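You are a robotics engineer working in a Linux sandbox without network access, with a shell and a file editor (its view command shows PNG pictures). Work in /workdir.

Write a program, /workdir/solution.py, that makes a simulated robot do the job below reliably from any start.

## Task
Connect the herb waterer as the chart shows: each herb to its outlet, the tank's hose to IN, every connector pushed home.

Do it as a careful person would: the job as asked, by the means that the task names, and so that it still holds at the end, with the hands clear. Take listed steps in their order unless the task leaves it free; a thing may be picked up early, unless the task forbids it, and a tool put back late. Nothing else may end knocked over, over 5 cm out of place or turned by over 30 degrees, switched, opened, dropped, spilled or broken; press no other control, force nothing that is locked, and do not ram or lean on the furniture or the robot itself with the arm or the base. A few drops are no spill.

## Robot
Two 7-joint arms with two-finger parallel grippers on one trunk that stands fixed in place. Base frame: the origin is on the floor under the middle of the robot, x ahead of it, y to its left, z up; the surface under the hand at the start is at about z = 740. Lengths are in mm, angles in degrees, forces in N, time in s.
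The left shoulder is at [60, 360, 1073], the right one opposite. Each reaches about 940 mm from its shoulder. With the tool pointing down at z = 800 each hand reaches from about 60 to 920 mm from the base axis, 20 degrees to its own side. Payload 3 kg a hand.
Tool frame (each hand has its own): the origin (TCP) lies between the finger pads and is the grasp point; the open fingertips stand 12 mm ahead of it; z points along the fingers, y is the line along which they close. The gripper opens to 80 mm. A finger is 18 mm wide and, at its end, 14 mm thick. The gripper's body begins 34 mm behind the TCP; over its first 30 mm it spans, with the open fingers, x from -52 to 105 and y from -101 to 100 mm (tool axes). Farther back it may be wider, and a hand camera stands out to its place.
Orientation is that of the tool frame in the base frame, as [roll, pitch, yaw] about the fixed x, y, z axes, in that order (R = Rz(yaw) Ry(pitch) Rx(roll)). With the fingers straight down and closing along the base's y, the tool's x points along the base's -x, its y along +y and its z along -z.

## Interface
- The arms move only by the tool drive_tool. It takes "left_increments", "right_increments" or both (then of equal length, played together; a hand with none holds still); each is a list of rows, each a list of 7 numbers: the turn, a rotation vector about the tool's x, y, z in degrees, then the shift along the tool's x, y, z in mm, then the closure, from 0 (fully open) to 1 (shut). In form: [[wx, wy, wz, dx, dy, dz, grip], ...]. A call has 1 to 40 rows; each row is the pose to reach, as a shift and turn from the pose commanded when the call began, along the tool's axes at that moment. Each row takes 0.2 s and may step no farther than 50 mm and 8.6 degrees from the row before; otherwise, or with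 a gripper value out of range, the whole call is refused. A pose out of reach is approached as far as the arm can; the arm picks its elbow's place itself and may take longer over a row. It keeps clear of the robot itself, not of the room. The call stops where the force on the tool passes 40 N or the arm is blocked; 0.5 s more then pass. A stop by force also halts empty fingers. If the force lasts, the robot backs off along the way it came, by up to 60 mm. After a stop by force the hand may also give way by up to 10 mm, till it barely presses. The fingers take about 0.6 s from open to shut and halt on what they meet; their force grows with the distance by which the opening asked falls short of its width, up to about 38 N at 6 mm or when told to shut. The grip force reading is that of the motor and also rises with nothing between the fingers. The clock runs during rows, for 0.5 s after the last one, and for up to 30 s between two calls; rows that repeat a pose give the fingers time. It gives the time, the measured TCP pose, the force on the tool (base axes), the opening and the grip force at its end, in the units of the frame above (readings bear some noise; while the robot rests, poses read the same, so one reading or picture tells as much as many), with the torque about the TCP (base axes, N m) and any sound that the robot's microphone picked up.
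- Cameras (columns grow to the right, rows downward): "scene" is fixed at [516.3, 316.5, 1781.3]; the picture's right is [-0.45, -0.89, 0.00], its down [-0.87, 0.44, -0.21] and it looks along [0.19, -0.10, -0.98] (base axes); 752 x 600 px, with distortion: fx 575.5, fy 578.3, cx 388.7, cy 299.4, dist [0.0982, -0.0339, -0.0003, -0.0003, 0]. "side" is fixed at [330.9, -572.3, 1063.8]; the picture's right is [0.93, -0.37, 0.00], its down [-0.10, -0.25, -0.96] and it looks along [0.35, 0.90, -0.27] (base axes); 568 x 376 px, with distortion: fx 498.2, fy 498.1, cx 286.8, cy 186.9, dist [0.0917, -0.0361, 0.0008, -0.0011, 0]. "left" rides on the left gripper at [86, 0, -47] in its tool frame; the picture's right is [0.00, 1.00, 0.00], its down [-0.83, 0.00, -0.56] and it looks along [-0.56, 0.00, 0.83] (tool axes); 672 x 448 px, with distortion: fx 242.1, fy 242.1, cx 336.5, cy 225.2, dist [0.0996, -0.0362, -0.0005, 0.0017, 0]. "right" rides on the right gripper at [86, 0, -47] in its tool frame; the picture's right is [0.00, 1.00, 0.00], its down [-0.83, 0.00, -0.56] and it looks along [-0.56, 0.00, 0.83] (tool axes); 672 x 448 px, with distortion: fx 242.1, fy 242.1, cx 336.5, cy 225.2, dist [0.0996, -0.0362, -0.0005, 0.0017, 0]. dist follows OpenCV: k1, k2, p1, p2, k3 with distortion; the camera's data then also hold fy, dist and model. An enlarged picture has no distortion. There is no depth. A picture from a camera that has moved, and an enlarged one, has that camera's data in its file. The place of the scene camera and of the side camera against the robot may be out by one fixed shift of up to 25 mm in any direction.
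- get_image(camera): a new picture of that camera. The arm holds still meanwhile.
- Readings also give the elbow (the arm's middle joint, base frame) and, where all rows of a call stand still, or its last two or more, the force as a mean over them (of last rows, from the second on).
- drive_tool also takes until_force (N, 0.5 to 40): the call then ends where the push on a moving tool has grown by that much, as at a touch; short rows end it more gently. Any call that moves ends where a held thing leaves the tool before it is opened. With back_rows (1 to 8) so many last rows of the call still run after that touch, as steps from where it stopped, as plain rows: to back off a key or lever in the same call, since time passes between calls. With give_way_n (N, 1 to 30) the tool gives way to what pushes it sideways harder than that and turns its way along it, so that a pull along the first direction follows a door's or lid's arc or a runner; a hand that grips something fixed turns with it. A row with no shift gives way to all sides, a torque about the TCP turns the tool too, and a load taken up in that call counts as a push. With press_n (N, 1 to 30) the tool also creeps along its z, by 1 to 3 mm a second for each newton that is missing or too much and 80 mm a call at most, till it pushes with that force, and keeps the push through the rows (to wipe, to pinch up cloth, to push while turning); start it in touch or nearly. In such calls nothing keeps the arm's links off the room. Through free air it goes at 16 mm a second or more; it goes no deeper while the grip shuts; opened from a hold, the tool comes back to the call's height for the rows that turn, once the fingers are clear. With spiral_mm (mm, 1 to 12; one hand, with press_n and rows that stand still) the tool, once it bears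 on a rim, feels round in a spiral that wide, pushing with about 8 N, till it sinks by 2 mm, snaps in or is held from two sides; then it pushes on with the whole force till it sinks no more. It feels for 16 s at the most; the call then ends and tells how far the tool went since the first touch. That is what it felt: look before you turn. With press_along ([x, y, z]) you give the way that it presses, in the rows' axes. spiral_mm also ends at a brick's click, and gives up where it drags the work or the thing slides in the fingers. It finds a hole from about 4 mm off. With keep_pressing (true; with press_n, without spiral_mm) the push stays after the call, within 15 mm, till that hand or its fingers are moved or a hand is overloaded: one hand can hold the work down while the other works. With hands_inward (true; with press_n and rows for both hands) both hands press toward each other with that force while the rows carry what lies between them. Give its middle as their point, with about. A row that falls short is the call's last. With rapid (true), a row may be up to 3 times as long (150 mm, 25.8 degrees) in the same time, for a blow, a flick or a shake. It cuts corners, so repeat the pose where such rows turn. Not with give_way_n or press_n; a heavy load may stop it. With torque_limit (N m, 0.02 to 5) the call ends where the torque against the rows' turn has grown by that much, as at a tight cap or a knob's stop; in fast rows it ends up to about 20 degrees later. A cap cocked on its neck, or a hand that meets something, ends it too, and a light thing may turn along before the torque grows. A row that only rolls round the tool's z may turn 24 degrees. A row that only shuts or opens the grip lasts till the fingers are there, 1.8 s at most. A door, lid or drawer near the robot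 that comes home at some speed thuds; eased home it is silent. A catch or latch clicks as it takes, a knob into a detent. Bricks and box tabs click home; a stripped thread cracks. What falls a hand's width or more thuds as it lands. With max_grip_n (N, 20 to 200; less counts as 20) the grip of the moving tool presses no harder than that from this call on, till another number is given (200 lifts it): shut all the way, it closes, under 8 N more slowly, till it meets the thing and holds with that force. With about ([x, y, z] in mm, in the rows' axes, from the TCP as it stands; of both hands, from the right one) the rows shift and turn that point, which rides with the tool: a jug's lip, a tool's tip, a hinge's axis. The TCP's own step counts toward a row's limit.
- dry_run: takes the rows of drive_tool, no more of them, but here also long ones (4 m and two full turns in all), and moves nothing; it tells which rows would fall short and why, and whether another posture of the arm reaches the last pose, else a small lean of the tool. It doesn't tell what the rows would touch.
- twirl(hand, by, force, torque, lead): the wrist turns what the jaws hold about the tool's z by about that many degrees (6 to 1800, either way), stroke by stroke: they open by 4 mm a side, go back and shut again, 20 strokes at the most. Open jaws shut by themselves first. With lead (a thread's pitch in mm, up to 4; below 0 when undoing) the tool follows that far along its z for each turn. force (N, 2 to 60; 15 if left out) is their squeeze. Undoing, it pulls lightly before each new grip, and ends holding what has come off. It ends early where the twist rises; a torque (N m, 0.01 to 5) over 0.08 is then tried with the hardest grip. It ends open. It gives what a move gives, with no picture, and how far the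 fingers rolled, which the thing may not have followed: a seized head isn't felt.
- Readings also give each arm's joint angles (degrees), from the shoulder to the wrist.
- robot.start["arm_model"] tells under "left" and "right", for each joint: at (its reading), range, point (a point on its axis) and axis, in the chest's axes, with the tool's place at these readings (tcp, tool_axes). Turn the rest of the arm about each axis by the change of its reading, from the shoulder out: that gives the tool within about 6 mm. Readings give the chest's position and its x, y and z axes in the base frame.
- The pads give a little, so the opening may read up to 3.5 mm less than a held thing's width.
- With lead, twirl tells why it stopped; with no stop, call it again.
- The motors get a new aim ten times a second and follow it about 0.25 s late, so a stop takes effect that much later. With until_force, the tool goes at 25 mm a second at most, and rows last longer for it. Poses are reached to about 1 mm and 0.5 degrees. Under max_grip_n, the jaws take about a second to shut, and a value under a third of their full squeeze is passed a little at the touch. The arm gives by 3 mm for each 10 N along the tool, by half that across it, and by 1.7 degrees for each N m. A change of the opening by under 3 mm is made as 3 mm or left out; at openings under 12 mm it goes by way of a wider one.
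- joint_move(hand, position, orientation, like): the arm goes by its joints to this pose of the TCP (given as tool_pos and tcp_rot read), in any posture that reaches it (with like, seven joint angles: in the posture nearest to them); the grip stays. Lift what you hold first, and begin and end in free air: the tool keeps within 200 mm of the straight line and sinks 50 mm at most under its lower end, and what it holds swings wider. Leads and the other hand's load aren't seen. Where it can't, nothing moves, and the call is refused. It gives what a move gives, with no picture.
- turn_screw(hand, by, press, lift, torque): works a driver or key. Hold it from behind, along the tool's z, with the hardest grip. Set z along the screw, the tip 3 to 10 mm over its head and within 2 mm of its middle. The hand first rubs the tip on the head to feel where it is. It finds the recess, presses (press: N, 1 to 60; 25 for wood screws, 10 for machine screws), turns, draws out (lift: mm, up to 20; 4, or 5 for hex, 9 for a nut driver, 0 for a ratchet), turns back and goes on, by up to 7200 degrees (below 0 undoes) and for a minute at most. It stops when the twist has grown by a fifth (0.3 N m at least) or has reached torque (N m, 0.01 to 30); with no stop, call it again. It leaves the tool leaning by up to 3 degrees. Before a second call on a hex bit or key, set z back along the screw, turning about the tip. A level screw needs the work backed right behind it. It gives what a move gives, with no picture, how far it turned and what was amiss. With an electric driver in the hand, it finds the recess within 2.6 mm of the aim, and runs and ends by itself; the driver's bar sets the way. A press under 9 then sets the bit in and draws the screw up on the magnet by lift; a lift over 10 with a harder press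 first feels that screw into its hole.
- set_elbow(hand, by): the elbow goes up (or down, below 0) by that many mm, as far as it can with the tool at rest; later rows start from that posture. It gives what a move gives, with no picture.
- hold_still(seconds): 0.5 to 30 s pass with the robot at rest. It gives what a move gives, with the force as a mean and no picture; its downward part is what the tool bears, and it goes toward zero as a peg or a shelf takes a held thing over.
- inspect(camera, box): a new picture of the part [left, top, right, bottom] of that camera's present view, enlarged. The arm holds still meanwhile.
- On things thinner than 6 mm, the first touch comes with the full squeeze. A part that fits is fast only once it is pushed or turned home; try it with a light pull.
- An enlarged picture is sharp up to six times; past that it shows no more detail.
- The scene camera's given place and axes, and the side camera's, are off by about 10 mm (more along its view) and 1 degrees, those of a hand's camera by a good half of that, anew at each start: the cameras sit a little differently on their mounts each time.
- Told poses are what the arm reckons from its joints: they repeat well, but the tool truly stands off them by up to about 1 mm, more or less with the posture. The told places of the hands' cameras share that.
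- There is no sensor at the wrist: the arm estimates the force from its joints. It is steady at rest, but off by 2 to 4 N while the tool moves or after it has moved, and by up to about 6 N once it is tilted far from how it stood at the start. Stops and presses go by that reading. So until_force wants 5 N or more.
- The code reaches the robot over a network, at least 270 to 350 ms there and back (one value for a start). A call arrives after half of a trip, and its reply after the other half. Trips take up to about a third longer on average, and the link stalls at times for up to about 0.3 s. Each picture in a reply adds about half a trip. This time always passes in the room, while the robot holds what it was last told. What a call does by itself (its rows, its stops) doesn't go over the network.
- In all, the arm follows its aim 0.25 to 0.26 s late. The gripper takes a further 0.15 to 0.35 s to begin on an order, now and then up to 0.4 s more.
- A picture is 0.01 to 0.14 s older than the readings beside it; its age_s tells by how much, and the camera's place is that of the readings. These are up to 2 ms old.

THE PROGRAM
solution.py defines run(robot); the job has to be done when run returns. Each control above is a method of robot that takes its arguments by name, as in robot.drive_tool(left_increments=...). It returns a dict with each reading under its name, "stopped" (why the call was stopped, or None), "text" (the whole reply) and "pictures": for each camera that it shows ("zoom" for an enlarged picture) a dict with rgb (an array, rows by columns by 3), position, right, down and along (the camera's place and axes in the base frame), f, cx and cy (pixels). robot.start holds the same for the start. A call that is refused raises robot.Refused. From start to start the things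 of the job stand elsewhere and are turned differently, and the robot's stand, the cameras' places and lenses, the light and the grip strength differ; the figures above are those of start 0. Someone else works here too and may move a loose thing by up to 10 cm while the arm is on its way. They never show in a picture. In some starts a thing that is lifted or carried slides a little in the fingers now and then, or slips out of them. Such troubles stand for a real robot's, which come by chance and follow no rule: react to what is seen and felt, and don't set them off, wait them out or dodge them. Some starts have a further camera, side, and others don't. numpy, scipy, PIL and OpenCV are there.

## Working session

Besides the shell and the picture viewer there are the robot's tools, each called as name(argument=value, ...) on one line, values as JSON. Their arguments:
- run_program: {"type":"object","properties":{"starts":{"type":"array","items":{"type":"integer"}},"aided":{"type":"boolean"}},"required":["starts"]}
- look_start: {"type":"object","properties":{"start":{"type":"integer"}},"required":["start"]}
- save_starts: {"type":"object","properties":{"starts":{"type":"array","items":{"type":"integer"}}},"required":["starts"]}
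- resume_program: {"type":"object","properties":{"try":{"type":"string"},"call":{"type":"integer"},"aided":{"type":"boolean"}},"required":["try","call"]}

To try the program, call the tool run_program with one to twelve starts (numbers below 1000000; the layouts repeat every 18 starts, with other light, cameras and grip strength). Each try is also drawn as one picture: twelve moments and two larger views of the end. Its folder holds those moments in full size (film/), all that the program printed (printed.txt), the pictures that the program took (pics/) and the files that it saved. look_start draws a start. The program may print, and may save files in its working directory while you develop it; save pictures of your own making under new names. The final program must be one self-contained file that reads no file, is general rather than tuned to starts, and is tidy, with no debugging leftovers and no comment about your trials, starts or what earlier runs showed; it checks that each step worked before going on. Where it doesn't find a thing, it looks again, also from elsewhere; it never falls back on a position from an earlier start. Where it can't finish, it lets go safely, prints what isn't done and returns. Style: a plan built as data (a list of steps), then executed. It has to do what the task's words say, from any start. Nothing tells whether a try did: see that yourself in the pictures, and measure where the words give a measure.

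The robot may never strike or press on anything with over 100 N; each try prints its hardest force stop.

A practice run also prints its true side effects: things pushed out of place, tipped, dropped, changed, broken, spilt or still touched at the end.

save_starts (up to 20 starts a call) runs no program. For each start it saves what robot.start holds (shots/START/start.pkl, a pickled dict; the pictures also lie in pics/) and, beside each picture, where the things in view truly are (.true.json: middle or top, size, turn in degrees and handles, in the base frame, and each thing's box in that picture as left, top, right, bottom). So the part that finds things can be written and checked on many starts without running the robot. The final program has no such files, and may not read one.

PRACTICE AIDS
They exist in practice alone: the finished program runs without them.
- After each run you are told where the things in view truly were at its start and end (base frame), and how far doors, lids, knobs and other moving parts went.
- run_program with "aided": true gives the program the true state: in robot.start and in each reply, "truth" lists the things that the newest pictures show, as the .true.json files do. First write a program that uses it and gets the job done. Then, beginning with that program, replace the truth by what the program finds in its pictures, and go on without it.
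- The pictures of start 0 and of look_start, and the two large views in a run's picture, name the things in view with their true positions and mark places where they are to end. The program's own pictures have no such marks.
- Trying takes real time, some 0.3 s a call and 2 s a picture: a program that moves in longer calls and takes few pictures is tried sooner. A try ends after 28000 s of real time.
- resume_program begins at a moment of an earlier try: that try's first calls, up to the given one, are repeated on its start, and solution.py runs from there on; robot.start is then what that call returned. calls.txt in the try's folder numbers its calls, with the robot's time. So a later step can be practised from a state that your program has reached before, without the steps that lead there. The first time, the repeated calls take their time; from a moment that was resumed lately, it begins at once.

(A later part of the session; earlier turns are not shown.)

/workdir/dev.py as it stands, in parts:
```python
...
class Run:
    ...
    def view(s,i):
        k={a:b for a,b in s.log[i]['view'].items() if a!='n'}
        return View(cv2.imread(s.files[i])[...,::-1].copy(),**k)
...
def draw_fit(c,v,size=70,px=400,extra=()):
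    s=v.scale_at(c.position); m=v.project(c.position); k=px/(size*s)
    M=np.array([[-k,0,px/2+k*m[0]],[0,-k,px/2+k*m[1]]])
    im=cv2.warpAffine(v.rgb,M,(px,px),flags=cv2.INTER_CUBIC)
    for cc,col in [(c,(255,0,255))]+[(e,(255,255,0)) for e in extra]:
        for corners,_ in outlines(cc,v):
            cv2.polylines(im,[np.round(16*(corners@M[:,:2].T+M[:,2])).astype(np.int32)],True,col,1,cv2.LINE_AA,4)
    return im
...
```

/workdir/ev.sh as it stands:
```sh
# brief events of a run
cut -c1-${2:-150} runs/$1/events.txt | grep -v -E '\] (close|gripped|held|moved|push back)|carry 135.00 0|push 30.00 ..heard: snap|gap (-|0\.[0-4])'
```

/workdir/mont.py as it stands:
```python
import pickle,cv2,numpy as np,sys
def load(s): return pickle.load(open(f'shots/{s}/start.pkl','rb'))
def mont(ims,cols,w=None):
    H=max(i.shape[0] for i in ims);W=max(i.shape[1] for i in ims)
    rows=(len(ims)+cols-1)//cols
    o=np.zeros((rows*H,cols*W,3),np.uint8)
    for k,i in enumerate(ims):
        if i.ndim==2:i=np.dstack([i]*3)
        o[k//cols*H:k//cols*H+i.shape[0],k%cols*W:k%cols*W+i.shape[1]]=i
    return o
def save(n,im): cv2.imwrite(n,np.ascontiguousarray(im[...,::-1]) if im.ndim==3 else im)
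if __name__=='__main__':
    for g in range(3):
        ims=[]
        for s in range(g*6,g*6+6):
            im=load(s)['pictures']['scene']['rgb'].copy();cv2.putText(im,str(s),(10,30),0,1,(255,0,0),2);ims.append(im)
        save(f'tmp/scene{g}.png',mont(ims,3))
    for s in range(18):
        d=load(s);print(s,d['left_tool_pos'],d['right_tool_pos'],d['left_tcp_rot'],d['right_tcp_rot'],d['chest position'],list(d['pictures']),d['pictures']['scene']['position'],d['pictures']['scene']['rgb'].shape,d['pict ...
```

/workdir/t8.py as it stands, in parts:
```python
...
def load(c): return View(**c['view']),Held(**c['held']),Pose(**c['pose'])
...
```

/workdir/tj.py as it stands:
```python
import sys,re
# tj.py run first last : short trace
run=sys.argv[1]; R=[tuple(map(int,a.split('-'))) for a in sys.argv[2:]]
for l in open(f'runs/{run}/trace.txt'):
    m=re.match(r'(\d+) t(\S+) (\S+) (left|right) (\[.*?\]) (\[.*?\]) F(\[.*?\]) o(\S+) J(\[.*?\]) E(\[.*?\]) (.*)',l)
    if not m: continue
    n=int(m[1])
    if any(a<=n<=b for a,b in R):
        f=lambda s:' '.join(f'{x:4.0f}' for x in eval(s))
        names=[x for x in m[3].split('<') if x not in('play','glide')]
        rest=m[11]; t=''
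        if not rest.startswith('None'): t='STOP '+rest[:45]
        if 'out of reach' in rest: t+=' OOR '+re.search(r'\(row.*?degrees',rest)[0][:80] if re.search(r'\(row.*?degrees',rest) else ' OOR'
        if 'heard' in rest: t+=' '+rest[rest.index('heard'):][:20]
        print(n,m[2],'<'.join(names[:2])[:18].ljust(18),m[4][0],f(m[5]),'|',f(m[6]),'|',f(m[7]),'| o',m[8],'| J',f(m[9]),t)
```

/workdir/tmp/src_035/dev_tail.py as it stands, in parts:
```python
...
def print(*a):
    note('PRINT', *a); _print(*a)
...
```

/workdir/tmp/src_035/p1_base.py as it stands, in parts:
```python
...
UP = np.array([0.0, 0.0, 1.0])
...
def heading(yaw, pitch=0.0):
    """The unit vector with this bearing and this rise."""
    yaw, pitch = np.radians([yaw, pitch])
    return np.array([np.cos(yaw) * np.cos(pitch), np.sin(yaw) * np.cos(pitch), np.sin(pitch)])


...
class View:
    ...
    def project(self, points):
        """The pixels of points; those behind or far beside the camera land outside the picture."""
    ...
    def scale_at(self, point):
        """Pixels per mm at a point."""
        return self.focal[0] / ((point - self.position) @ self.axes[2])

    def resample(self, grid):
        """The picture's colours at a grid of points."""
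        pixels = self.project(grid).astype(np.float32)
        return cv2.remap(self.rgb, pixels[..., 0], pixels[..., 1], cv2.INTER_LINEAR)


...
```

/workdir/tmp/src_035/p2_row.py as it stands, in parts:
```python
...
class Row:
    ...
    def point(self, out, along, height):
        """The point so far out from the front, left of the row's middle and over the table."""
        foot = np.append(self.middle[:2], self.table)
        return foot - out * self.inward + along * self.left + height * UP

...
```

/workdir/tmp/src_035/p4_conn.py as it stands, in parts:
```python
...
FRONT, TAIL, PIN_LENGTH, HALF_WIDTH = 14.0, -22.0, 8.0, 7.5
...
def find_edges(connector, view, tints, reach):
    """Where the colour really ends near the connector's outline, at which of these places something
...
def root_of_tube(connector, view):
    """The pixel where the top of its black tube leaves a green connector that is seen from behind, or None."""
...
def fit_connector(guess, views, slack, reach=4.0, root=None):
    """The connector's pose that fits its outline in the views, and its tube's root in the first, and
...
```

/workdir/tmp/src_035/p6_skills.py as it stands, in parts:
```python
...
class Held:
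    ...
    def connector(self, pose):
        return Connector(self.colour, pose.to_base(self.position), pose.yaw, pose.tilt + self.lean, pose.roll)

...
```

View /workdir/tmp/a.png

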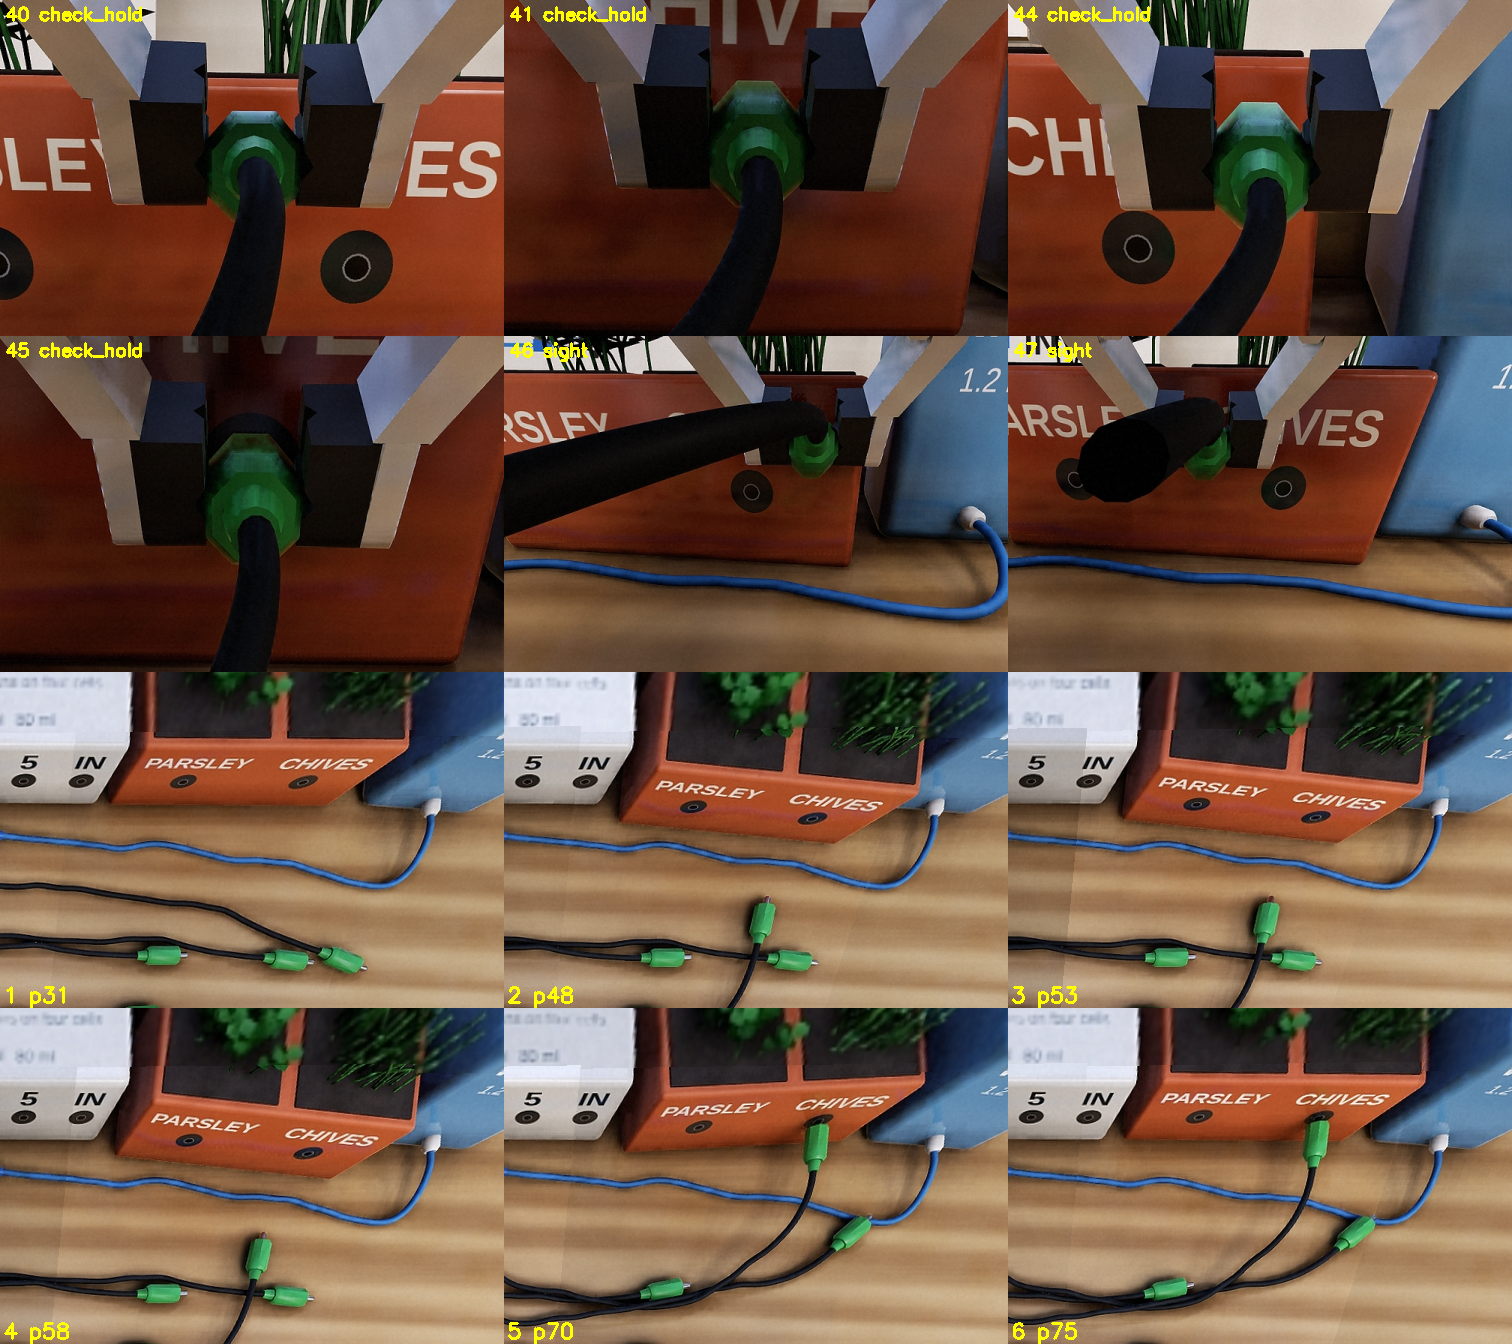

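```bash
cd /workdir && for d in runs/02[4-9]* runs/03*; do grep -A1 '\] push back' $d/events.txt 2>/dev/null | grep -v '^--' | cut -c1-150 | paste - - | sed -E 's/\[([0-9]+) p[0-9]+ t[0-9]+\]/\1/g; s/(right|left) \[[^]]*\] \[[^]]*\] F\[[^]]*\] o0.0//' | cut -c1-140 | sed "s|^|${d:5:3}${d:14} |"; done | head -50; grep -c 'passed its limit' runs/03*/trace.txt; grep -h 'passed its limit' runs/031*/trace.txt runs/035_start1[12][0467]/trace.txt | cut -c1-110
```

```text
024114 55 push back [3, 4, 5, 6, 7, 8] [8.5 8.6 8.8 8.8 9.  9.3] 	56 push 29.00 [] [-0.7 -0.7  2.6] 0.10 [-0.8  2.5  0.8] [-0.3  0.  -0.2]
024114 110 push back [0, 1, 2] [0.7 3.6 6.5] 	111 push 29.00 [] [ 2.8 -0.5  1.8] -0.60 [-1.5  0.8  0. ] [-0.2  0.1 -0.1]
024114 122 push back [9, 10] [2.3 4.1] 	123 push 29.00 [] [-1.8 -2.  -2. ] -0.80 [-4.6  2.9  1.2] [-0.1  0.  -0.1]
024114 190 push back [0, 1, 2] [13.6 10.3  7. ] 	191 push 29.00 [] [-3.9  0.5  1.3] -0.10 [-0.4  0.8  0.4] [-0.1 -0.  -0.2]
024116 56 push back [0, 1, 2] [22.5 15.   7.7] 	57 push 29.00 [] [-5.7  1.9  1.7] -0.30 [-2.5 -0.6  0.2] [-0.  -0.2 -0.1]
024116 68 push back [0, 1, 2] [8.2 4.3 0.6] 	69 push 29.00 [] [-2.9  0.7  1.4] -0.10 [-5.5 -0.5  2.3] [ 0.  -0.1 -0.2]
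024119 54 push back [0, 1, 2] [32.8 23.9 15. ] 	55 push 29.00 [] [-13.1  -0.    2.3] -0.30 [ 0.2 -1.4  2. ] [-0.1  0.1  0. ]
024119 66 push back [0, 1, 2] [19.7 12.6  5.5] 	67 push 29.00 [] [-9.1  0.3  0.3] -0.40 [-0.3 -1.6  2. ] [-0.   0.   0.1]
024119 78 push back [0, 1, 2] [13.3  7.3  1.4] 	79 push 29.00 [] [-7.2 -0.   0.7] -0.40 [ 0.2 -1.7  1.5] [0.  0.  0.2]
025114 55 push back [3, 4, 5, 6, 7, 8] [7.3 7.5 7.7 7.7 7.9 8. ] 	56 push 33.00 [] [ 2.3 -0.5  2.5] 0.00 [-1.1  2.2 -0.1] [-0.3  0.  -0.2]
025114 67 push back [0, 1, 2] [-0.9  1.6  4.3] 	68 push 33.00 [] [9.9 0.7 1.9] -0.10 [-0.7  0.7  0. ] [-0.2  0.2 -0.1]
025114 79 push back [3, 4, 5, 6, 7, 8] [ 5.2  4.1  3.1  1.9  0.9 -0.5] 	80 push 33.00 [] [ 1.3 -0.7 -1.3] -0.60 [-2.6  1.6  0.8] [-0.1  0.1 -0.1]
025114 91 push back [9, 10] [5.3 6.5] 	92 push 33.00 [] [-5.  -4.  -3.7] -1.20 [-3.3  1.2 -0.3] [-0.1 -0.1  0.1]
025119 54 push back [0, 1, 2] [31.5 23.1 14.6] 	55 push 33.00 [] [-22.9  -0.5   0.1] -0.80 [ 0.6 -0.7  1.3] [-0.1  0.   0.1]
025119 190 push back [0, 1, 2] [7.7 4.3 0.7] 	191 push 33.00 [] [-0.8 -0.3 -0. ] -0.10 [-5.5 -2.4  4. ] [ 0.1 -0.1  0.1]
025119 203 push back [9, 10] [3.  4.3] 	204 push 33.00 [] [-2.3 -0.2  0.1] -0.50 [-5.2 -0.2  0.8] [-0.  -0.3  0.1]
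026111 205 push back [9, 10] [4.7 7.2] 	206 push 33.00 [] [-5.9 -1.1  0.1] -0.30 [-6.4  1.4  6.4] [-0.5 -0.1 -0.5]
026111 247 push back [3, 4, 5, 6, 7, 8] [2.  2.4 3.1 3.6 3.9 4.1] 	248 push 33.00 [] [-2.5 -0.   0.8] -0.10 [0.5 3.5 2.6] [0.1 0.4 0. ]
026111 397 push back [3, 4, 5, 6, 7, 8] [31.4 33.8 36.4 38.8 41.  43.7] 	398 push 33.00 [] [-15.6   0.7   3.7] 0.20 [1.3 2.  4.8] [ 0.1  0.6 -0.1]
026111 409 push back [3, 4, 5, 6, 7, 8] [ 8.2 11.2 14.5 17.5 20.4 23.9] 	410 push 33.00 [] [-0.4 -2.4 -3.8] -0.70 [-0.2  0.3 -0.6] [0.1 0.2 0. ]
026111 500 push back [3, 4, 5, 6, 7, 8] [ 1.3  5.   8.9 12.6 16.2 20.6] 	501 push 33.00 [] [-1.1 -3.5  2.2] 0.10 [ 3.1 -0.9  1.3] [ 0.2  0.4 -0.1]
026124 403 push back [3, 4, 5, 6, 7, 8] [-0.3  1.6  3.6  5.4  7.2  9.8] 	404 push 33.00 [] [ 0.7 -3.5 -1. ] -0.70 [-3.7  0.9  0.6] [ 0.  -0.2 -0.3]
026124 812 push back [3, 4, 5, 6, 7, 8] [-3.7 -0.1  3.5  7.  10.5 15.1] 	813 push 33.00 [] [ 0.4 -4.2 -2.1] -0.80 [-4.1  1.   0.8] [-0.1 -0.1 -0.4]
027125 59 push back [0, 1, 2] [50.4 38.9 26.3] 	60 push 33.00 [] [-38.8  -1.1   0.3] -0.10 [-2.7  0.2 -0.5] [ 0.2 -0.4  0.2]
027125 192 push back [0, 1, 2] [ 1.1 13.3 24.4] 	193 push 33.00 [] [-6.7 -0.5  0.8] -0.10 [-1.7 -1.6 -1.9] [ 0.2 -0.3  0.1]
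027125 204 push back [0, 1, 2] [-0.2  7.2 13.4] 	205 push 33.00 [] [ 1.   1.3 -4.2] -1.30 [-4.  -1.6  0. ] [ 0.1 -0.1  0.2]
029118 60 push back [0, 1, 2] 1 [ 5.5  8.3 11. ] 	61 push 33.00 [] [-2.9 -0.9  1.1] -0.70 [ 0.  -0.3  0.3] [-0.1  0.2  0.2]
031109 58 push back [0, 1, 2] 1 [22.8 19.5 16.1] 	59 push 33.00 [] [ 0.8 -0.6 -1.6] -0.80 [0.  0.4 0.2] [-0.2  0.2  0.2]
031109 646 push back [3, 4, 5, 6, 7, 8] 7 [ 0.   8.  16.  23.8 31.6 41.7] 	647 push 33.00 [] [-15.6  -2.    3. ] -0.10 [ 1.  -1.4  0.2] [0.1 0.1 0.
031109 658 push back [3, 4, 5, 6, 7, 8] 7 [-3.1  0.3  3.7  7.  10.2 14.5] 	659 push 33.00 [] [ 0.  -3.8 -1.3] -0.70 [-3.7  1.1  0.6] [-0.2 -0.   0.
031110 60 push back [0, 1, 2] 1 [32.6 25.6 18.3] 	61 push 33.00 [] [ 0.7  0.5 -1.6] -0.80 [-15.4  -1.5   0.1] [-0.1 -0.3 -0.1]
031112 59 push back [0, 1, 2] 1 [39.8 25.4 10.6] 	60 push 33.00 [] [-4.8  1.7  2.6] 0.40 [-1.1  1.6  0.7] [-0.2 -0.1 -0. ]
031112 71 push back [0, 1, 2] 1 [10.8  4.7 -1.8] 	72 push 33.00 [] [-0.7  1.2  1.9] -0.50 [0.2 1.3 1.3] [-0.2  0.4 -0.2]
031112 83 push back [0, 1, 2] 1 [ 5.1  2.1 -1.2] 	84 push 33.00 [] [ 1.4  0.  -1.2] -0.50 [-3.2  1.8  0.1] [-0.3  0.3 -0.2]
031112 95 push back [3, 4, 5, 6, 7, 8] 6 [2.4 2.8 3.2 3.6 3.8 4.3] 	96 push 33.00 [] [ 0.7 -1.8 -1.4] -0.70 [0.7 0.8 0.4] [-0.1  0.2 -0.2]
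031119 73 push back [0, 1, 2] 1 [32.1 23.4 14.7] 	74 push 33.00 [] [-9.5 -0.6  3. ] 0.00 [-1.2 -1.4  0.9] [ 0.  -0.1  0.1]
031119 85 push back [0, 1, 2] 1 [12.5  6.7  0.7] 	86 push 33.00 [] [-8.4 -0.1 -0.3] -0.20 [-0.8 -0.5  1.7] [-0.2 -0.   0. ]
031119 97 push back [0, 1, 2] 0 [12.5  6.7  0.7] 	98 push 33.00 [] [ 0.5  0.9 -3.8] -1.30 [-3.1 -2.   3.1] [-0.  -0.1  0.1]
031123 59 push back [0, 1, 2] 1 [16.9 12.1  7.2] 	60 push 33.00 [] [-3.   0.8  2.2] -0.20 [-2.4  1.4 -0.4] [-0.3 -0.1 -0. ]
031125 60 push back [0, 1, 2] 1 [51.2 39.1 26.2] 	61 push 33.00 [] [-16.3  -0.2   0.9] -0.10 [-2.1  0.  -1. ] [ 0.1 -0.4  0. ]
031125 72 push back [0, 1, 2] 1 [21.8 13.1  3.7] 	73 push 33.00 [] [0.6 2.4 2.7] -0.30 [-2.9 -2.2 -0.8] [ 0.4 -0.4  0.3]
035111 323 push back [0, 1, 2] 2 [26.2 28.9 31.8] 	324 push 33.00 [] [-32.2   0.    0.7] 0.40 [1.8 0.7 1.3] [0.  0.4 0. ]
035111 335 push back [0, 1, 2] 2 [26.7 26.9 27.1] 	336 push 33.00 [] [-32.6  -1.6  -0.4] 0.20 [-0.9  1.5  0.6] [-0.1  0.3 -0.2]
035111 466 push back [0, 1, 2] 2 [28.1 26.5 25.1] 	467 push 33.00 [] [-33.6  -3.4  34.6] -6.62 [-0.2  0.6  0.3] [ 0.1  0.7 -0. ]
035114 59 push back [3, 4, 5, 6, 7, 8] 6 [8.8 9.  9.1 9.3 9.4 9.6] 	60 push 33.00 [] [6.1 0.9 1.4] -0.30 [-3.7  2.   1.9] [-0.2  0.1  0.1]
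035114 71 push back [0, 1, 2] 1 [21.1 19.6 18.3] 	72 push 33.00 [] [-4.4 -0.1  1.2] -0.40 [-7.1  0.6  4.2] [-0.1  0.1 -0.1]
035116 58 push back [0, 1, 2] 1 [21.9 14.7  7.4] 	59 push 33.00 [] [-11.    0.9   1.7] -0.30 [-1.1  0.7 -1.5] [ 0.  -0.3 -0.2]
035116 70 push back [0, 1, 2] 1 [13.   7.3  1.4] 	71 push 33.00 [] [-0.2  1.   0.5] -0.20 [-1.8  0.2  0.5] [-0.1 -0.2 -0.2]
035117 58 push back [0, 1, 2] 1 [26.7 18.6 10.9] 	59 push 33.00 [] [-28.5  -0.7   0.6] -0.90 [1.5 0.1 0.6] [0.  0.2 0. ]
035117 70 push back [0, 1, 2] 0 [26.7 18.6 10.9] 	71 push 33.00 [] [-1.5  1.7  6.6] -2.00 [-4.1  3.1 -4.4] [-0.1 -0.2  0. ]
runs/030_start115/trace.txt:0
runs/031_start108/trace.txt:0
runs/031_start109/trace.txt:2
runs/031_start110/trace.txt:0
runs/031_start112/trace.txt:2
runs/031_start113/trace.txt:0
runs/031_start119/trace.txt:3
runs/031_start123/trace.txt:1
runs/031_start125/trace.txt:1
runs/032_start113/trace.txt:0
runs/033_start113/trace.txt:1
runs/034_start109/trace.txt:0
runs/035_start111/trace.txt:15
runs/035_start114/trace.txt:0
runs/035_start116/trace.txt:2
runs/035_start117/trace.txt:0
runs/035_start120/trace.txt:4
runs/035_start124/trace.txt:2
59 t95.6 shift<push<push_box_back<look_round<connect left [667.1, 383.4, 782.5] [-179.9, 32.2, -180.0] F[0.0, 
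647 t1153.4 shift<push<push_box_back<look_round<connect left [655.6, 49.5, 787.0] [-179.3, 32.9, 178.6] F[1.0,
72 t121.6 shift<push<push_box_back<look_round<connect left [662.4, 395.6, 785.5] [179.4, 32.5, -179.3] F[0.2, 
96 t171.8 shift<push<push_box_back<look_round<connect left [666.9, 85.9, 782.4] [179.7, 32.3, 179.3] F[0.7, 0.
74 t126.8 shift<push<push_box_back<look_round<connect left [756.3, 340.6, 786.7] [179.3, 33.0, -179.4] F[-1.2,
86 t149.0 shift<push<push_box_back<look_round<connect left [756.8, 341.8, 783.2] [179.5, 32.8, -179.6] F[-0.8,
362 t656.6 shift<push<plug<advance<connect left [766.7, 345.6, 792.1] [-179.8, 30.2, 179.8] F[-5.8, -2.2, 3.4]
60 t95.8 shift<push<push_box_back<look_round<connect left [763.6, 444.5, 786.3] [-179.9, 32.8, -179.1] F[-2.4,
73 t125.0 shift<push<push_box_back<look_round<connect left [667.3, 443.9, 786.9] [-179.8, 32.7, -180.0] F[-2.9
59 t92.6 shift<push<push_box_back<look_round<connect left [755.2, 495.5, 785.9] [179.6, 32.7, -179.6] F[-1.1, 
71 t117.7 shift<push<push_box_back<look_round<connect left [764.1, 495.9, 784.8] [179.4, 32.8, -179.5] F[-1.8,
121 t217.2 shift<push<push_box_back<look_round<connect right [746.0, -186.3, 785.5] [180.0, 33.3, -179.8] F[-0
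133 t240.5 shift<push<push_box_back<look_round<connect right [735.6, -288.3, 784.7] [179.9, 33.1, -179.8] F[0.
213 t388.8 shift<push<seat<advance<connect right [759.0, -285.9, 783.7] [180.0, 27.2, 164.8] F[-3.9, 1.7, 2.5]
406 t777.9 shift<push<plug<advance<connect right [767.6, -51.5, 792.0] [180.0, 26.9, -179.9] F[-2.4, -0.6, 1.2
59 t101.8 play<glide<push_tank_back<look_round<connect right [534.5, -369.4, 792.9] [180.0, 32.2, 179.6] F[-4.
63 t106.7 swing<fly<overlook<survey<look_round right [542.7, -357.9, 797.2] [179.0, 32.7, 178.9] F[-7.8, 2.5, 
```

```bash
cd /workdir && cat t10.py; echo ------; cat t8.py | head -60; grep -h '\] held' runs/03[1-5]*/events.txt | awk '{print $(NF-2)-$(NF-1)}' | python -c "
import sys,numpy as np
a=np.array([float(x) for x in sys.stdin]);print(len(a),np.percentile(a,[0,1,5,25,50,75,95,99,100]).round(1))"; grep -B3 -A3 'miss False' runs/035*/events.txt | grep -v start120 | grep -E 'held|miss|push|gap' | cut -c6-150
```

```text
from t8 import *
R=[]
for c in C:
    v,h,p=load(c); g=h.connector(p); f,s=fit_connector(g,[v],[0.15,1,2,0.5,5,1],root=root_of_tube(g,v))
    t=c['truth']; tip=t['centre'][2]+22*np.sin(np.radians(t['tilt']-90))
    R.append((f.pitch-(t['tilt']-90),f.point(22)[2]-tip,s))
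R=np.array(R)
for j,n in enumerate(['pitch','tip','score']): print('   ',n,np.round(np.percentile(R[:,j],[0,1,2,10,50,90,98,100]),2).tolist(),round(R[:,j].std(),2))
------
from dev import *
C=pickle.load(open('tmp/held.pkl','rb'))
def load(c): return View(**c['view']),Held(**c['held']),Pose(**c['pose'])
if __name__=='__main__':
    ims=[]
    for c in C:
        if (c['run'],c['i']) in [('031_start109',179),('031_start109',255),('026_start113',49),('029_start118',45),('029_start115',51),('031_start113',50)]:
            v,h,p=load(c); g=h.connector(p); f,a=fit_connector(g,[v],[0.15,1,2,0.5,4,1])
            t=replace(g,position=np.array(c['truth']['centre']),pitch=c['truth']['tilt']-90)
            im=draw_fit(f,v,60,420,extra=[t]); cv2.putText(im,f"{c['run']} {c['i']} true {t.pitch} fit {f.pitch:.0f}",(3,14),0,.5,(255,255,0),1); ims.append(im)
    save('tmp/a.png',mont(ims,3))
177 [-8.6 -5.  -2.6 -0.5  0.   0.7  5.6 12.5 39.4]
035_start116/events.txt-[250 p101 t464] held [ 0.   1.1 -0.7] -0.02 -3.64 0.08 0.84
035_start116/events.txt-[254 p101 t476] push 30.00 [] [-4.7  1.  -1.6] -0.54 [-1.5 -0.4  0.4] [ 0.3 -0.2  0.3]
035_start116/events.txt-[255 p102 t476] held [ 0.  -0.1  1.4] -0.01 6.60 -0.54 0.79
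035_start116/events.txt:[255 p102 t476] miss False [-4.9  1.   2.2]
035_start116/events.txt-[259 p103 t482] gap 5.06 [ 0.1 -0.   0. ]
035_start116/events.txt-[264 p103 t495] push 33.00 ['heard: snap'] [-0.1 -0.1  0.5] -0.20 [-3.7 -4.9 -0.9] [0.3 0.1 0.2]
035_start116/events.txt-[376 p147 t692] held [ 0.   1.6 -2. ] 0.13 11.25 -0.31 0.53
035_start116/events.txt-[380 p147 t702] push 30.00 [] [-9.8 -0.2 -1.2] -0.80 [-6.5  1.3  1.2] [ 0.1 -0.2 -0.1]
035_start116/events.txt-[381 p148 t702] held [ 0.  -0.   3.7] 0.04 1.31 8.45 0.83
035_start116/events.txt:[381 p148 t702] miss False [-9.7 -0.2 -0.7]
035_start116/events.txt-[388 p151 t712] held [ 0.   0.2 -1.5] -0.19 -1.78 2.11 0.84
```

```bash
cd /workdir && cat t7.py; time python t7.py 2>&1 | tail -5; python t10.py
```

```text
from dev import *
import ast
def held_cases(name):
    r=Run(name); ev=open(r.d+'/events.txt').read().split('\n'); out=[]
    grip=close=None
    for l in ev:
        m=re.match(r'\[(\d+) p(\d+) t\d+\] (\w+) (.*)',l)
        if not m: continue
        nums=lambda s:np.array([float(x) for x in re.findall(r'-?\d+\.?\d*',s)])
        if m[3]=='close': close=nums(m[4])
        if m[3]=='gripped': grip=nums(m[4])
        if m[3]=='held':
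            i=int(m[2])-1; e=r.log[i]
            if not e['truth']: continue
            row=Row(e['sockets'].copy())
            lying=Connector('green',row.point(*close[:3]),close[3],close[4]); pose=Pose(row.point(*grip[:3]),*grip[3:6])
            T=[t for t in e['truth'] if 'connector' in t['name']]
            if not T: continue
            t=min(T,key=lambda t:np.linalg.norm(np.array(t['centre'])-e['pose']['position']))
            if np.linalg.norm(np.array(t['centre'])-e['pose']['position'])>30: continue
            lying.colour=t['name'].split()[0]
            h=Held.of(lying,pose); h=replace(h,position=h.position*[1,0,1])
            out.append(dict(run=name,i=i,r=r,held=h,pose=r.pose(i),truth=t,fit=nums(m[4]),rise=grip[2]))
    return out
if __name__=='__main__':
    C=[]
    for d in sorted(glob.glob('runs/02[5-9]*')+glob.glob('runs/03*')):
        try: C+=held_cases(os.path.basename(d))
        except Exception as e: print(d,repr(e)[:80])
    print(len(C))
    A=np.array([(c['truth']['tilt']-90,c['fit'][4],c['fit'][5],c['fit'][6],c['rise']) for c in C])
    print('err hist',np.histogram(A[:,1]-A[:,0],[-30,-12,-8,-5,-3,-2,-1,1,2,3,5,8,30]))
    for c,a in zip(C,A):
        if abs(a[0]-a[1])>3: print(c['run'],c['i'],c['held'].colour,a)
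    pickle.dump([dict(c,r=None,view=vars(c['r'].view(c['i'])),held=vars(c['held']),pose=vars(c['pose'])) for c in C],open('tmp/held.pkl','wb'))
035_start120 108 green [ 0.  -3.1 -0.1  0.6 21.3]
035_start120 227 green [ 4.   0.9 -1.   0.9 20.5]
035_start120 294 green [15.  -0.9 -0.3  0.7 22.3]
035_start120 295 green [32.  38.1 -1.3  0.8 22.3]
035_start124 129 green [ 1.   5.6  0.   0.6 21.2]
    pitch [-15.95, -3.24, -2.79, -1.45, 0.18, 2.6, 6.93, 36.91] 3.18
    tip [-8.67, -3.14, -2.58, -1.32, 0.04, 1.34, 3.09, 19.38] 1.74
    score [0.43, 0.5, 0.53, 0.59, 0.77, 0.85, 0.87, 0.89] 0.1
real	0m7.928s
user	0m5.815s
sys	0m0.992s
```

```bash
cd /workdir && sed -i "s/        if m\[3\]=='held':/        if m[3]=='held' and grip is not None:/; s/            i=int(m\[2\])-1; e=r.log\[i\]/            i=int(m[2])-1; e=r.log[i]; grip0,grip=grip,None/; s/pose=Pose(row.point(\*grip\[:3\]),\*grip\[3:6\])/pose=Pose(row.point(*grip0[:3]),*grip0[3:6])/; s/rise=grip\[2\]/rise=grip0[2]/" t7.py && python t7.py | tail -12 && cat > t11.py <<'E'
from t8 import *
import dev
def mk(kb,th):
    def tint(rgb, colour):
        red, green, blue = np.moveaxis(rgb.astype(np.float32), -1, 0)
        if colour == "green":
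            return (green - np.maximum(red, kb*blue)) / (green + 40) - th
        return (blue - np.maximum(red, 0.9 * green)) / (blue + 40) - 0.2
    return tint
for kb,th in ((1,.06),(.85,.06),(.75,.06),(.75,.09),(.6,.09)):
    dev.tint=mk(kb,th); R=[]
    for c in C:
        v,h,p=load(c); g=h.connector(p); f,s=fit_connector(g,[v],[0.15,1,2,0.5,5,1],root=root_of_tube(g,v))
        t=c['truth']; tip=t['centre'][2]+22*np.sin(np.radians(t['tilt']-90))
        R.append((f.pitch-(t['tilt']-90),f.point(22)[2]-tip,s))
    R=np.array(R); print(kb,th,len(R))
    for j,n in enumerate(['pitch','tip']): print('   ',n,np.round(np.percentile(R[:,j],[0,1,2,10,50,90,98,99,100]),1).tolist(),round(R[:,j].std(),2))
    print('    ',[(c['run'][:3]+c['run'][9:],c['i'],round(r[1],1)) for c,r in zip(C,R) if abs(r[1])>2.6])
E
python t11.py
```

```text
031_start112 150 green [ 4.  -0.4 -0.4  0.9 20.7]
031_start113 50 green [ 1.   4.4  0.   0.6 20.9]
031_start113 151 green [ 1.   4.2  0.2  0.7 21. ]
031_start119 142 green [ 1.  -2.4 -0.1  0.9 21.9]
033_start113 101 green [ 1.   4.3 -0.1  0.7 21.2]
035_start116 78 green [ 1.  10.9  0.1  0.5 21.2]
035_start116 146 green [-2.  11.2 -0.3  0.5 16.3]
035_start116 194 green [ 2.   7.4  0.   0.7 21.1]
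035_start120 40 green [ 1.  -8.5  0.2  0.6 15. ]
035_start120 108 green [ 0.  -3.1 -0.1  0.6 21.3]
035_start120 294 green [15.  -0.9 -0.3  0.7 22.3]
035_start124 129 green [ 1.   5.6  0.   0.6 21.2]
1 0.06 280
    pitch [-16.0, -2.9, -2.5, -1.4, 0.2, 2.4, 4.6, 5.9, 13.2] 2.13
    tip [-8.7, -3.3, -2.6, -1.2, 0.0, 1.2, 2.0, 3.1, 3.8] 1.25
     [('026113', 62, np.float64(2.7)), ('029115', 51, np.float64(3.8)), ('029115', 259, np.float64(3.1)), ('029118', 169, np.float64(-2.6)), ('031125', 52, np.float64(-2.7)), ('035111', 72, np.float64(-4.4)), ('035111', 122, np.float64(-3.0)), ('035116', 78, np.float64(3.1)), ('035116', 146, np.float64(3.4)), ('035120', 40, np.float64(-7.1)), ('035120', 294, np.float64(-8.7))]
0.85 0.06 280
    pitch [-2.8, -2.0, -1.8, -1.0, 0.5, 2.6, 5.3, 6.9, 13.3] 1.83
    tip [-2.6, -1.8, -1.6, -0.7, 0.2, 1.5, 2.6, 3.2, 5.3] 0.97
     [('026113', 62, np.float64(2.7)), ('027111', 157, np.float64(3.0)), ('029115', 51, np.float64(3.9)), ('029115', 259, np.float64(5.3)), ('029118', 169, np.float64(-2.6)), ('035116', 78, np.float64(3.1)), ('035116', 146, np.float64(3.4))]
0.75 0.06 280
    pitch [-2.8, -1.9, -1.7, -1.0, 0.5, 3.0, 6.8, 9.6, 17.7] 2.15
    tip [-2.6, -1.8, -1.6, -0.7, 0.3, 1.6, 3.1, 4.1, 8.8] 1.14
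     [('026113', 62, np.float64(2.7)), ('027111', 157, np.float64(3.1)), ('029115', 51, np.float64(4.0)), ('029115', 259, np.float64(4.5)), ('029118', 169, np.float64(-2.6)), ('031110', 169, np.float64(5.9)), ('035116', 78, np.float64(3.2)), ('035116', 146, np.float64(3.5)), ('035120', 294, np.float64(8.8))]
0.75 0.09 280
    pitch [-4.2, -3.1, -2.2, -1.4, 0.3, 2.8, 5.4, 7.8, 16.5] 2.12
    tip [-2.9, -2.5, -1.9, -0.8, 0.1, 1.5, 2.8, 3.3, 8.4] 1.12
     [('027111', 157, np.float64(2.9)), ('029115', 51, np.float64(3.7)), ('029115', 259, np.float64(4.5)), ('029118', 158, np.float64(-2.9)), ('029118', 169, np.float64(-2.9)), ('029122', 70, np.float64(2.6)), ('031112', 150, np.float64(-2.8)), ('035116', 78, np.float64(3.0)), ('035116', 146, np.float64(3.2)), ('035120', 294, np.float64(8.4))]
0.6 0.09 280
    pitch [-4.2, -3.1, -2.2, -1.4, 0.3, 2.9, 5.8, 7.5, 12.7] 2.02
    tip [-2.9, -2.5, -1.9, -0.8, 0.1, 1.5, 2.8, 3.3, 5.6] 1.07
     [('027111', 157, np.float64(3.1)), ('029115', 51, np.float64(3.7)), ('029115', 259, np.float64(4.4)), ('029118', 158, np.float64(-2.9)), ('029118', 169, np.float64(-2.9)), ('029122', 70, np.float64(2.7)), ('031110', 169, np.float64(5.6)), ('031112', 150, np.float64(-2.8)), ('035116', 78, np.float64(3.0)), ('035116', 146, np.float64(3.2))]
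```

```bash
cd /workdir && cat > t12.py <<'E'
from t8 import *
import dev
def tint(rgb, colour):
    red, green, blue = np.moveaxis(rgb.astype(np.float32), -1, 0)
    if colour == "green":
        return (green - np.maximum(red, .85*blue)) / (green + 40) - .06
    return (blue - np.maximum(red, 0.9 * green)) / (blue + 40) - 0.2
dev.tint=tint
ims=[]
for c in C:
    if (c['run'][:3]+c['run'][9:],c['i']) in [('035116',78),('035116',146),('029115',51),('029115',259),('027111',157),('026113',62)]:
        v,h,p=load(c); g=h.connector(p); root=root_of_tube(g,v); f,a=fit_connector(g,[v],[0.15,1,2,0.5,5,1],root=root)
        t=replace(g,position=np.array(c['truth']['centre']),pitch=c['truth']['tilt']-90)
        im=draw_fit(f,v,45,480,extra=[])
        s=v.scale_at(f.position); m=v.project(f.position); k=480/(45*s); P=lambda q:tuple(np.round(240+k*(m-q)).astype(int).tolist())
        e,hid,_=find_edges(f,v,tint(cv2.GaussianBlur(v.rgb,(0,0),.7),'green'),1.5)
        for q,hh in zip(e,hid): cv2.circle(im,P(q),2,(255,0,0) if hh else (255,255,0),-1)
        if root is not None: cv2.circle(im,P(root),4,(0,255,255),1)
        cv2.putText(im,f"{c['run']} {c['i']} true {t.pitch} fit {f.pitch:.0f} dz {(f.position-t.position)[2]:.1f}",(3,14),0,.5,(255,255,0),1); ims.append(im)
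save('tmp/a.png',mont(ims,3))
E
python t12.py
```

```text
(no output)
```

View /workdir/tmp/a.png

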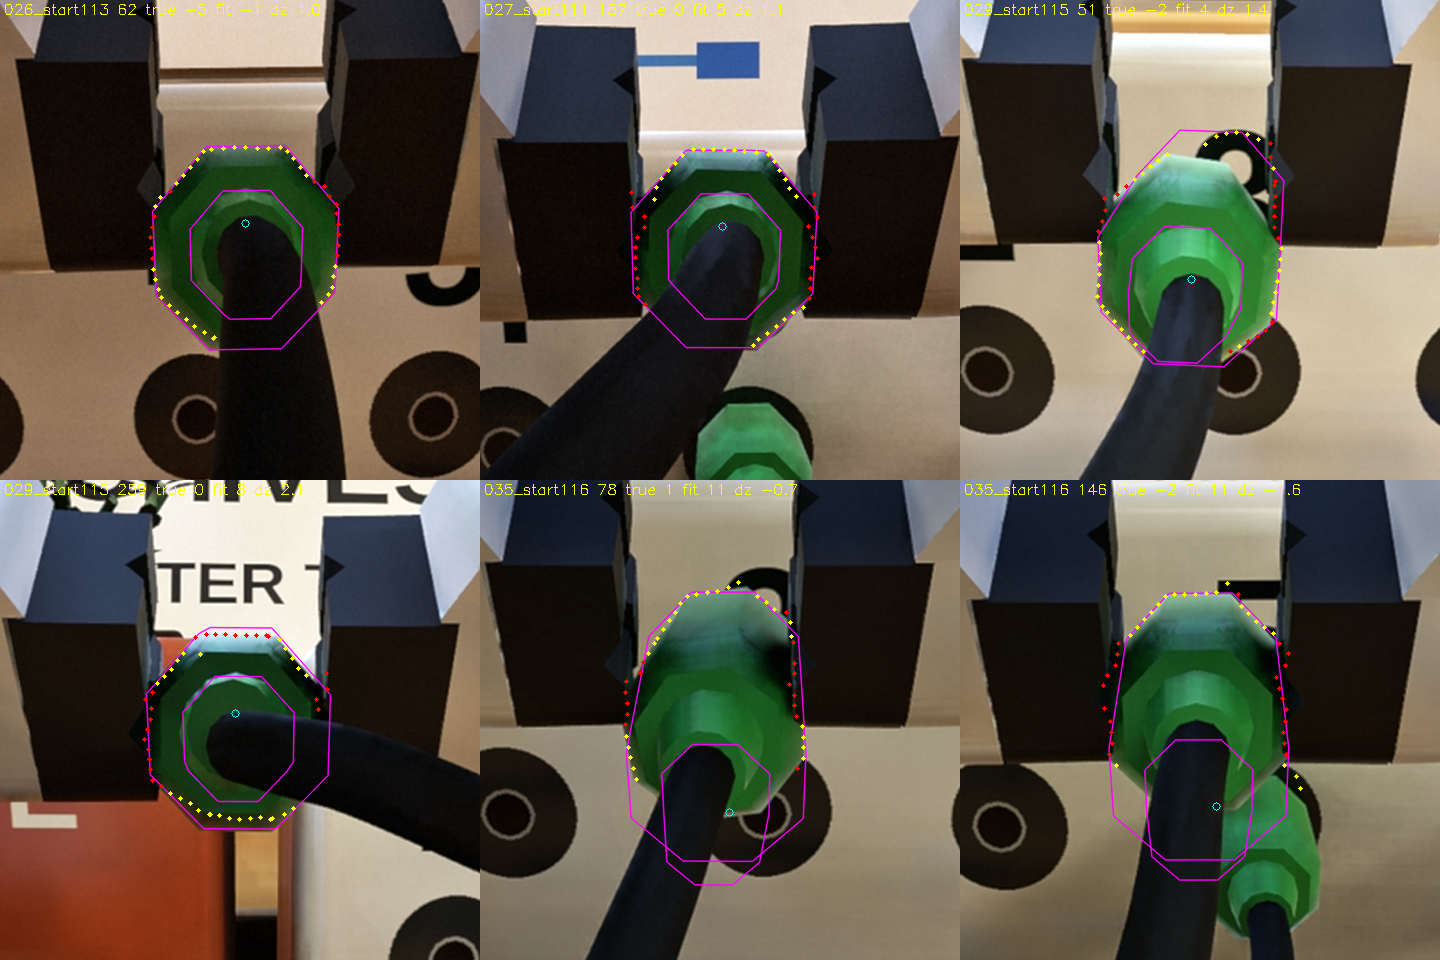

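```bash
cd /workdir && cat > t11.py <<'E'
from t8 import *
import dev
def mk(kb,th,off):
    def tint(rgb, colour):
        red, green, blue = np.moveaxis(rgb.astype(np.float32), -1, 0)
        if colour == "green":
            return (green - np.maximum(red, kb*blue)) / (green + off) - th
        return (blue - np.maximum(red, 0.9 * green)) / (blue + 40) - 0.2
    return tint
def root2(connector, view, w):
    heights, asides = np.arange(8.0, -9.0, -0.1), np.linspace(-w, w, int(4*w)+1)
    points = connector.point(TAIL) + heights[:, None, None] * UP + asides[:, None] * heading(connector.yaw + 90)
    green = dev.tint(cv2.blur(view.resample(points), (3, 1)), "green") > 0.02
    ends = np.argwhere((np.cumsum(green, axis=0) > 15) & ~green)
    return view.project(points[tuple(ends[0])]) if connector.colour == "green" and len(ends) else None
for kb,th,off,w in ((.85,.06,40,2.5),(.85,.06,40,2),(.85,.05,80,2.5),(.85,.04,120,2.5),(.9,.05,80,2.5),(.8,.05,100,2.5)):
    dev.tint=mk(kb,th,off); R=[]
    for c in C:
        v,h,p=load(c); g=h.connector(p); f,s=fit_connector(g,[v],[0.15,1,2,0.5,5,1],root=root2(g,v,w))
        t=c['truth']; tip=t['centre'][2]+22*np.sin(np.radians(t['tilt']-90))
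        R.append((f.pitch-(t['tilt']-90),f.point(22)[2]-tip,s))
    R=np.array(R); print(kb,th,off,w)
    for j,n in enumerate(['pitch','tip']): print('   ',n,np.round(np.percentile(R[:,j],[0,1,2,10,50,90,98,99,100]),1).tolist(),round(R[:,j].std(),2))
    print('    ',[(c['run'][:3]+c['run'][9:],c['i'],float(round(r[1],1))) for c,r in zip(C,R) if abs(r[1])>2.6])
E
python t11.py
```

```text
0.85 0.06 40 2.5
    pitch [-2.8, -2.0, -1.8, -1.0, 0.5, 2.1, 3.4, 4.0, 8.4] 1.38
    tip [-2.6, -1.8, -1.6, -0.7, 0.2, 1.4, 2.0, 2.5, 5.3] 0.92
     [('029115', 51, 3.8), ('029115', 259, 5.3), ('029118', 169, -2.6), ('029122', 70, 2.6)]
0.85 0.06 40 2
    pitch [-2.8, -2.0, -1.8, -1.0, 0.5, 2.1, 3.4, 4.0, 8.4] 1.37
    tip [-2.6, -1.8, -1.6, -0.7, 0.2, 1.4, 2.0, 2.5, 5.3] 0.92
     [('029115', 51, 3.8), ('029115', 259, 5.3), ('029118', 169, -2.6), ('029122', 70, 2.6)]
0.85 0.05 80 2.5
    pitch [-2.8, -2.1, -1.8, -1.0, 0.5, 2.0, 3.4, 3.9, 9.9] 1.37
    tip [-2.7, -1.8, -1.5, -0.7, 0.2, 1.4, 2.0, 2.4, 6.4] 0.93
     [('029115', 51, 3.7), ('029115', 259, 6.4), ('029118', 158, -2.6), ('029118', 169, -2.7)]
0.85 0.04 120 2.5
    pitch [-2.8, -2.1, -1.8, -0.9, 0.6, 2.2, 3.4, 3.7, 10.1] 1.36
    tip [-2.7, -1.8, -1.4, -0.7, 0.2, 1.4, 2.0, 2.2, 6.6] 0.92
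     [('029115', 51, 3.7), ('029115', 259, 6.6), ('029118', 169, -2.7)]
0.9 0.05 80 2.5
    pitch [-2.8, -2.5, -1.9, -1.0, 0.5, 1.9, 3.4, 3.7, 7.0] 1.28
    tip [-3.3, -2.6, -1.8, -0.7, 0.2, 1.3, 2.0, 2.3, 4.1] 0.91
     [('029115', 35, -2.8), ('029115', 51, 3.7), ('029115', 259, 4.1), ('029118', 158, -2.6), ('029118', 169, -2.7), ('035120', 40, -3.3)]
0.8 0.05 100 2.5
    pitch [-3.0, -2.0, -1.8, -1.1, 0.5, 2.0, 3.4, 3.5, 7.2] 1.32
    tip [-2.7, -1.8, -1.6, -0.7, 0.2, 1.3, 2.1, 2.4, 4.6] 0.9
     [('029115', 51, 3.7), ('029115', 259, 4.6), ('029118', 158, -2.7), ('029118', 169, -2.7)]
```

```bash
cd /workdir && python tj.py 035_start124 56-65 | cut -c1-190; grep -h '\] tank' runs/02[4-9]*/events.txt runs/03*/events.txt | cut -c1-120; sh ev.sh 035_start117 140 | grep -B4 -A3 'not reach'; grep -n 'not reach' runs/035_start117/events.txt | cut -c1-20
```

```text
56 92.0 swing<park         l  350  430 1081 | -180   -0  180 |   -1    0    1 | o 79.9 | J  -14  -48    1  158    1   69  -14 
57 94.6 swing<fly          r  504 -369  910 | -180   20 -180 |   -2   -1    0 | o 79.9 | J  -30   -4   32  160   17    4  -14 
58 96.5 move<fly           r  503 -369  835 |  180   20 -180 |   -1    1    1 | o 0.0 | J   -2   12   -2  159   -9  -11    6 
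59 101.8 push_tank_back<loo r  534 -369  793 |  180   32  180 |   -5    1    0 | o 9.9 | J   -2   29    1  154   -0  -35   -1 STOP stopped in row 7 (right hand): the force on t
60 103.1 push_tank_back<loo r  534 -369  793 | -180   32  180 |   -6    0    1 | o 0.0 | J   -2   29    1  154   -0  -35   -1  OOR (row 2: joint 6 at its end (1 is at the shoulder); short by
61 104.1 push_tank_back<loo r  534 -369  793 | -180   32  180 |   -6    0    1 | o 0.0 | J   -2   29    1  154   -0  -35   -1  OOR (row 1: joint 6 at its end (1 is at the shoulder); short by
62 105.2 rise<fly           r  534 -369  793 | -180   32  180 |   -6    0    1 | o 0.0 | J   -2   29    1  154   -0  -35   -1  OOR (row 1: joint 6 at its end (1 is at the shoulder); short by
63 106.7 swing<fly          r  543 -358  797 |  179   33  179 |   -8    2    1 | o 0.0 | J   -2   29    2  153    0  -34   -0 STOP stopped (right hand): the force on the tool p
64 111.7 move<swing         r  410   75 1172 |  180   -8 -180 |   -3   -0    1 | o 0.0 | J  125   25  -90   98   30   90   31 
65 113.1 move<swing         r  405   78 1170 | -180   -8  180 |   -4    0   -0 | o 0.0 | J  126   25  -91   98   30   90   32 
[68 p34 t109] tank 33.95 right [  52.1 -451.8   46.5] [-0.4 39.2  0.1] F[-0.2 -0.1  0.4] o0.0
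[57 p29 t100] tank 4.83 right [  33.8 -444.3   44.2] [-0.1 38.9 -0.1] F[-8.7  1.6  1.7] o0.0
[61 p31 t108] tank 3.79 right [  34.  -445.9   44. ] [ 0.  38.8  0. ] F[-8.8 -0.6  3.5] o0.0
[61 p31 t104] tank 0.10 right [  56.  -454.    65.2] [ 0.  31.2 -0.1] F[-1.8  1.  -1.3] o0.0
[60 p31 t100] tank 14.00 right [  69.9 -452.5   67.5] [-0.1 30.3  0.3] F[-1.1  0.2 -1.9] o0.0
[61 p31 t97] tank 33.00 right [  35.7 -450.5   46.5] [-0.2 39.1 -0.1] F[-11.9  -0.9   5.2] o0.0
[60 p31 t103] tank 5.00 right [  33.4 -447.3   44.5] [-0.  39.   0.1] F[-8.1  1.1  2.9] o0.0
[60 p31 t103] tank 0.00 right [  46.2 -456.9   53. ] [-0.4 32.1  0. ] F[-6.1  0.5  0.6] o0.0
[312 p122 t611] box [ 0.7 -0.1 -0.1] 0.54
[317 p123 t624] miss True [ 1.4  0.4 -0.5]
[327 p129 t633] ORDER 156 [((0, 5), 142), ((6, 9), 247), ((2, 3), 161)]
[327 p129 t633] MOVE pot 1 to outlet 3 0 [130.9 359.2   7.5] 87 90 [90, 90, 90] 6 280.00
[341 p132 t663] PRINT pot 1 to outlet 3 (from the left): the left hand does not reach [516. 428. 817.]
[352 p137 t678] ORDER 95 [((0, 5), 165), ((6, 9), 247), ((2, 3), 143)]
[352 p137 t678] MOVE pot 1 to outlet 3 0 [ 74.6 470.7   7.5] 79 69 [69, 69, 90] 6 280.00
[352 p137 t678] rake [ 59.9 466.8  19.5] left
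82:[341 p132 t663] P
```

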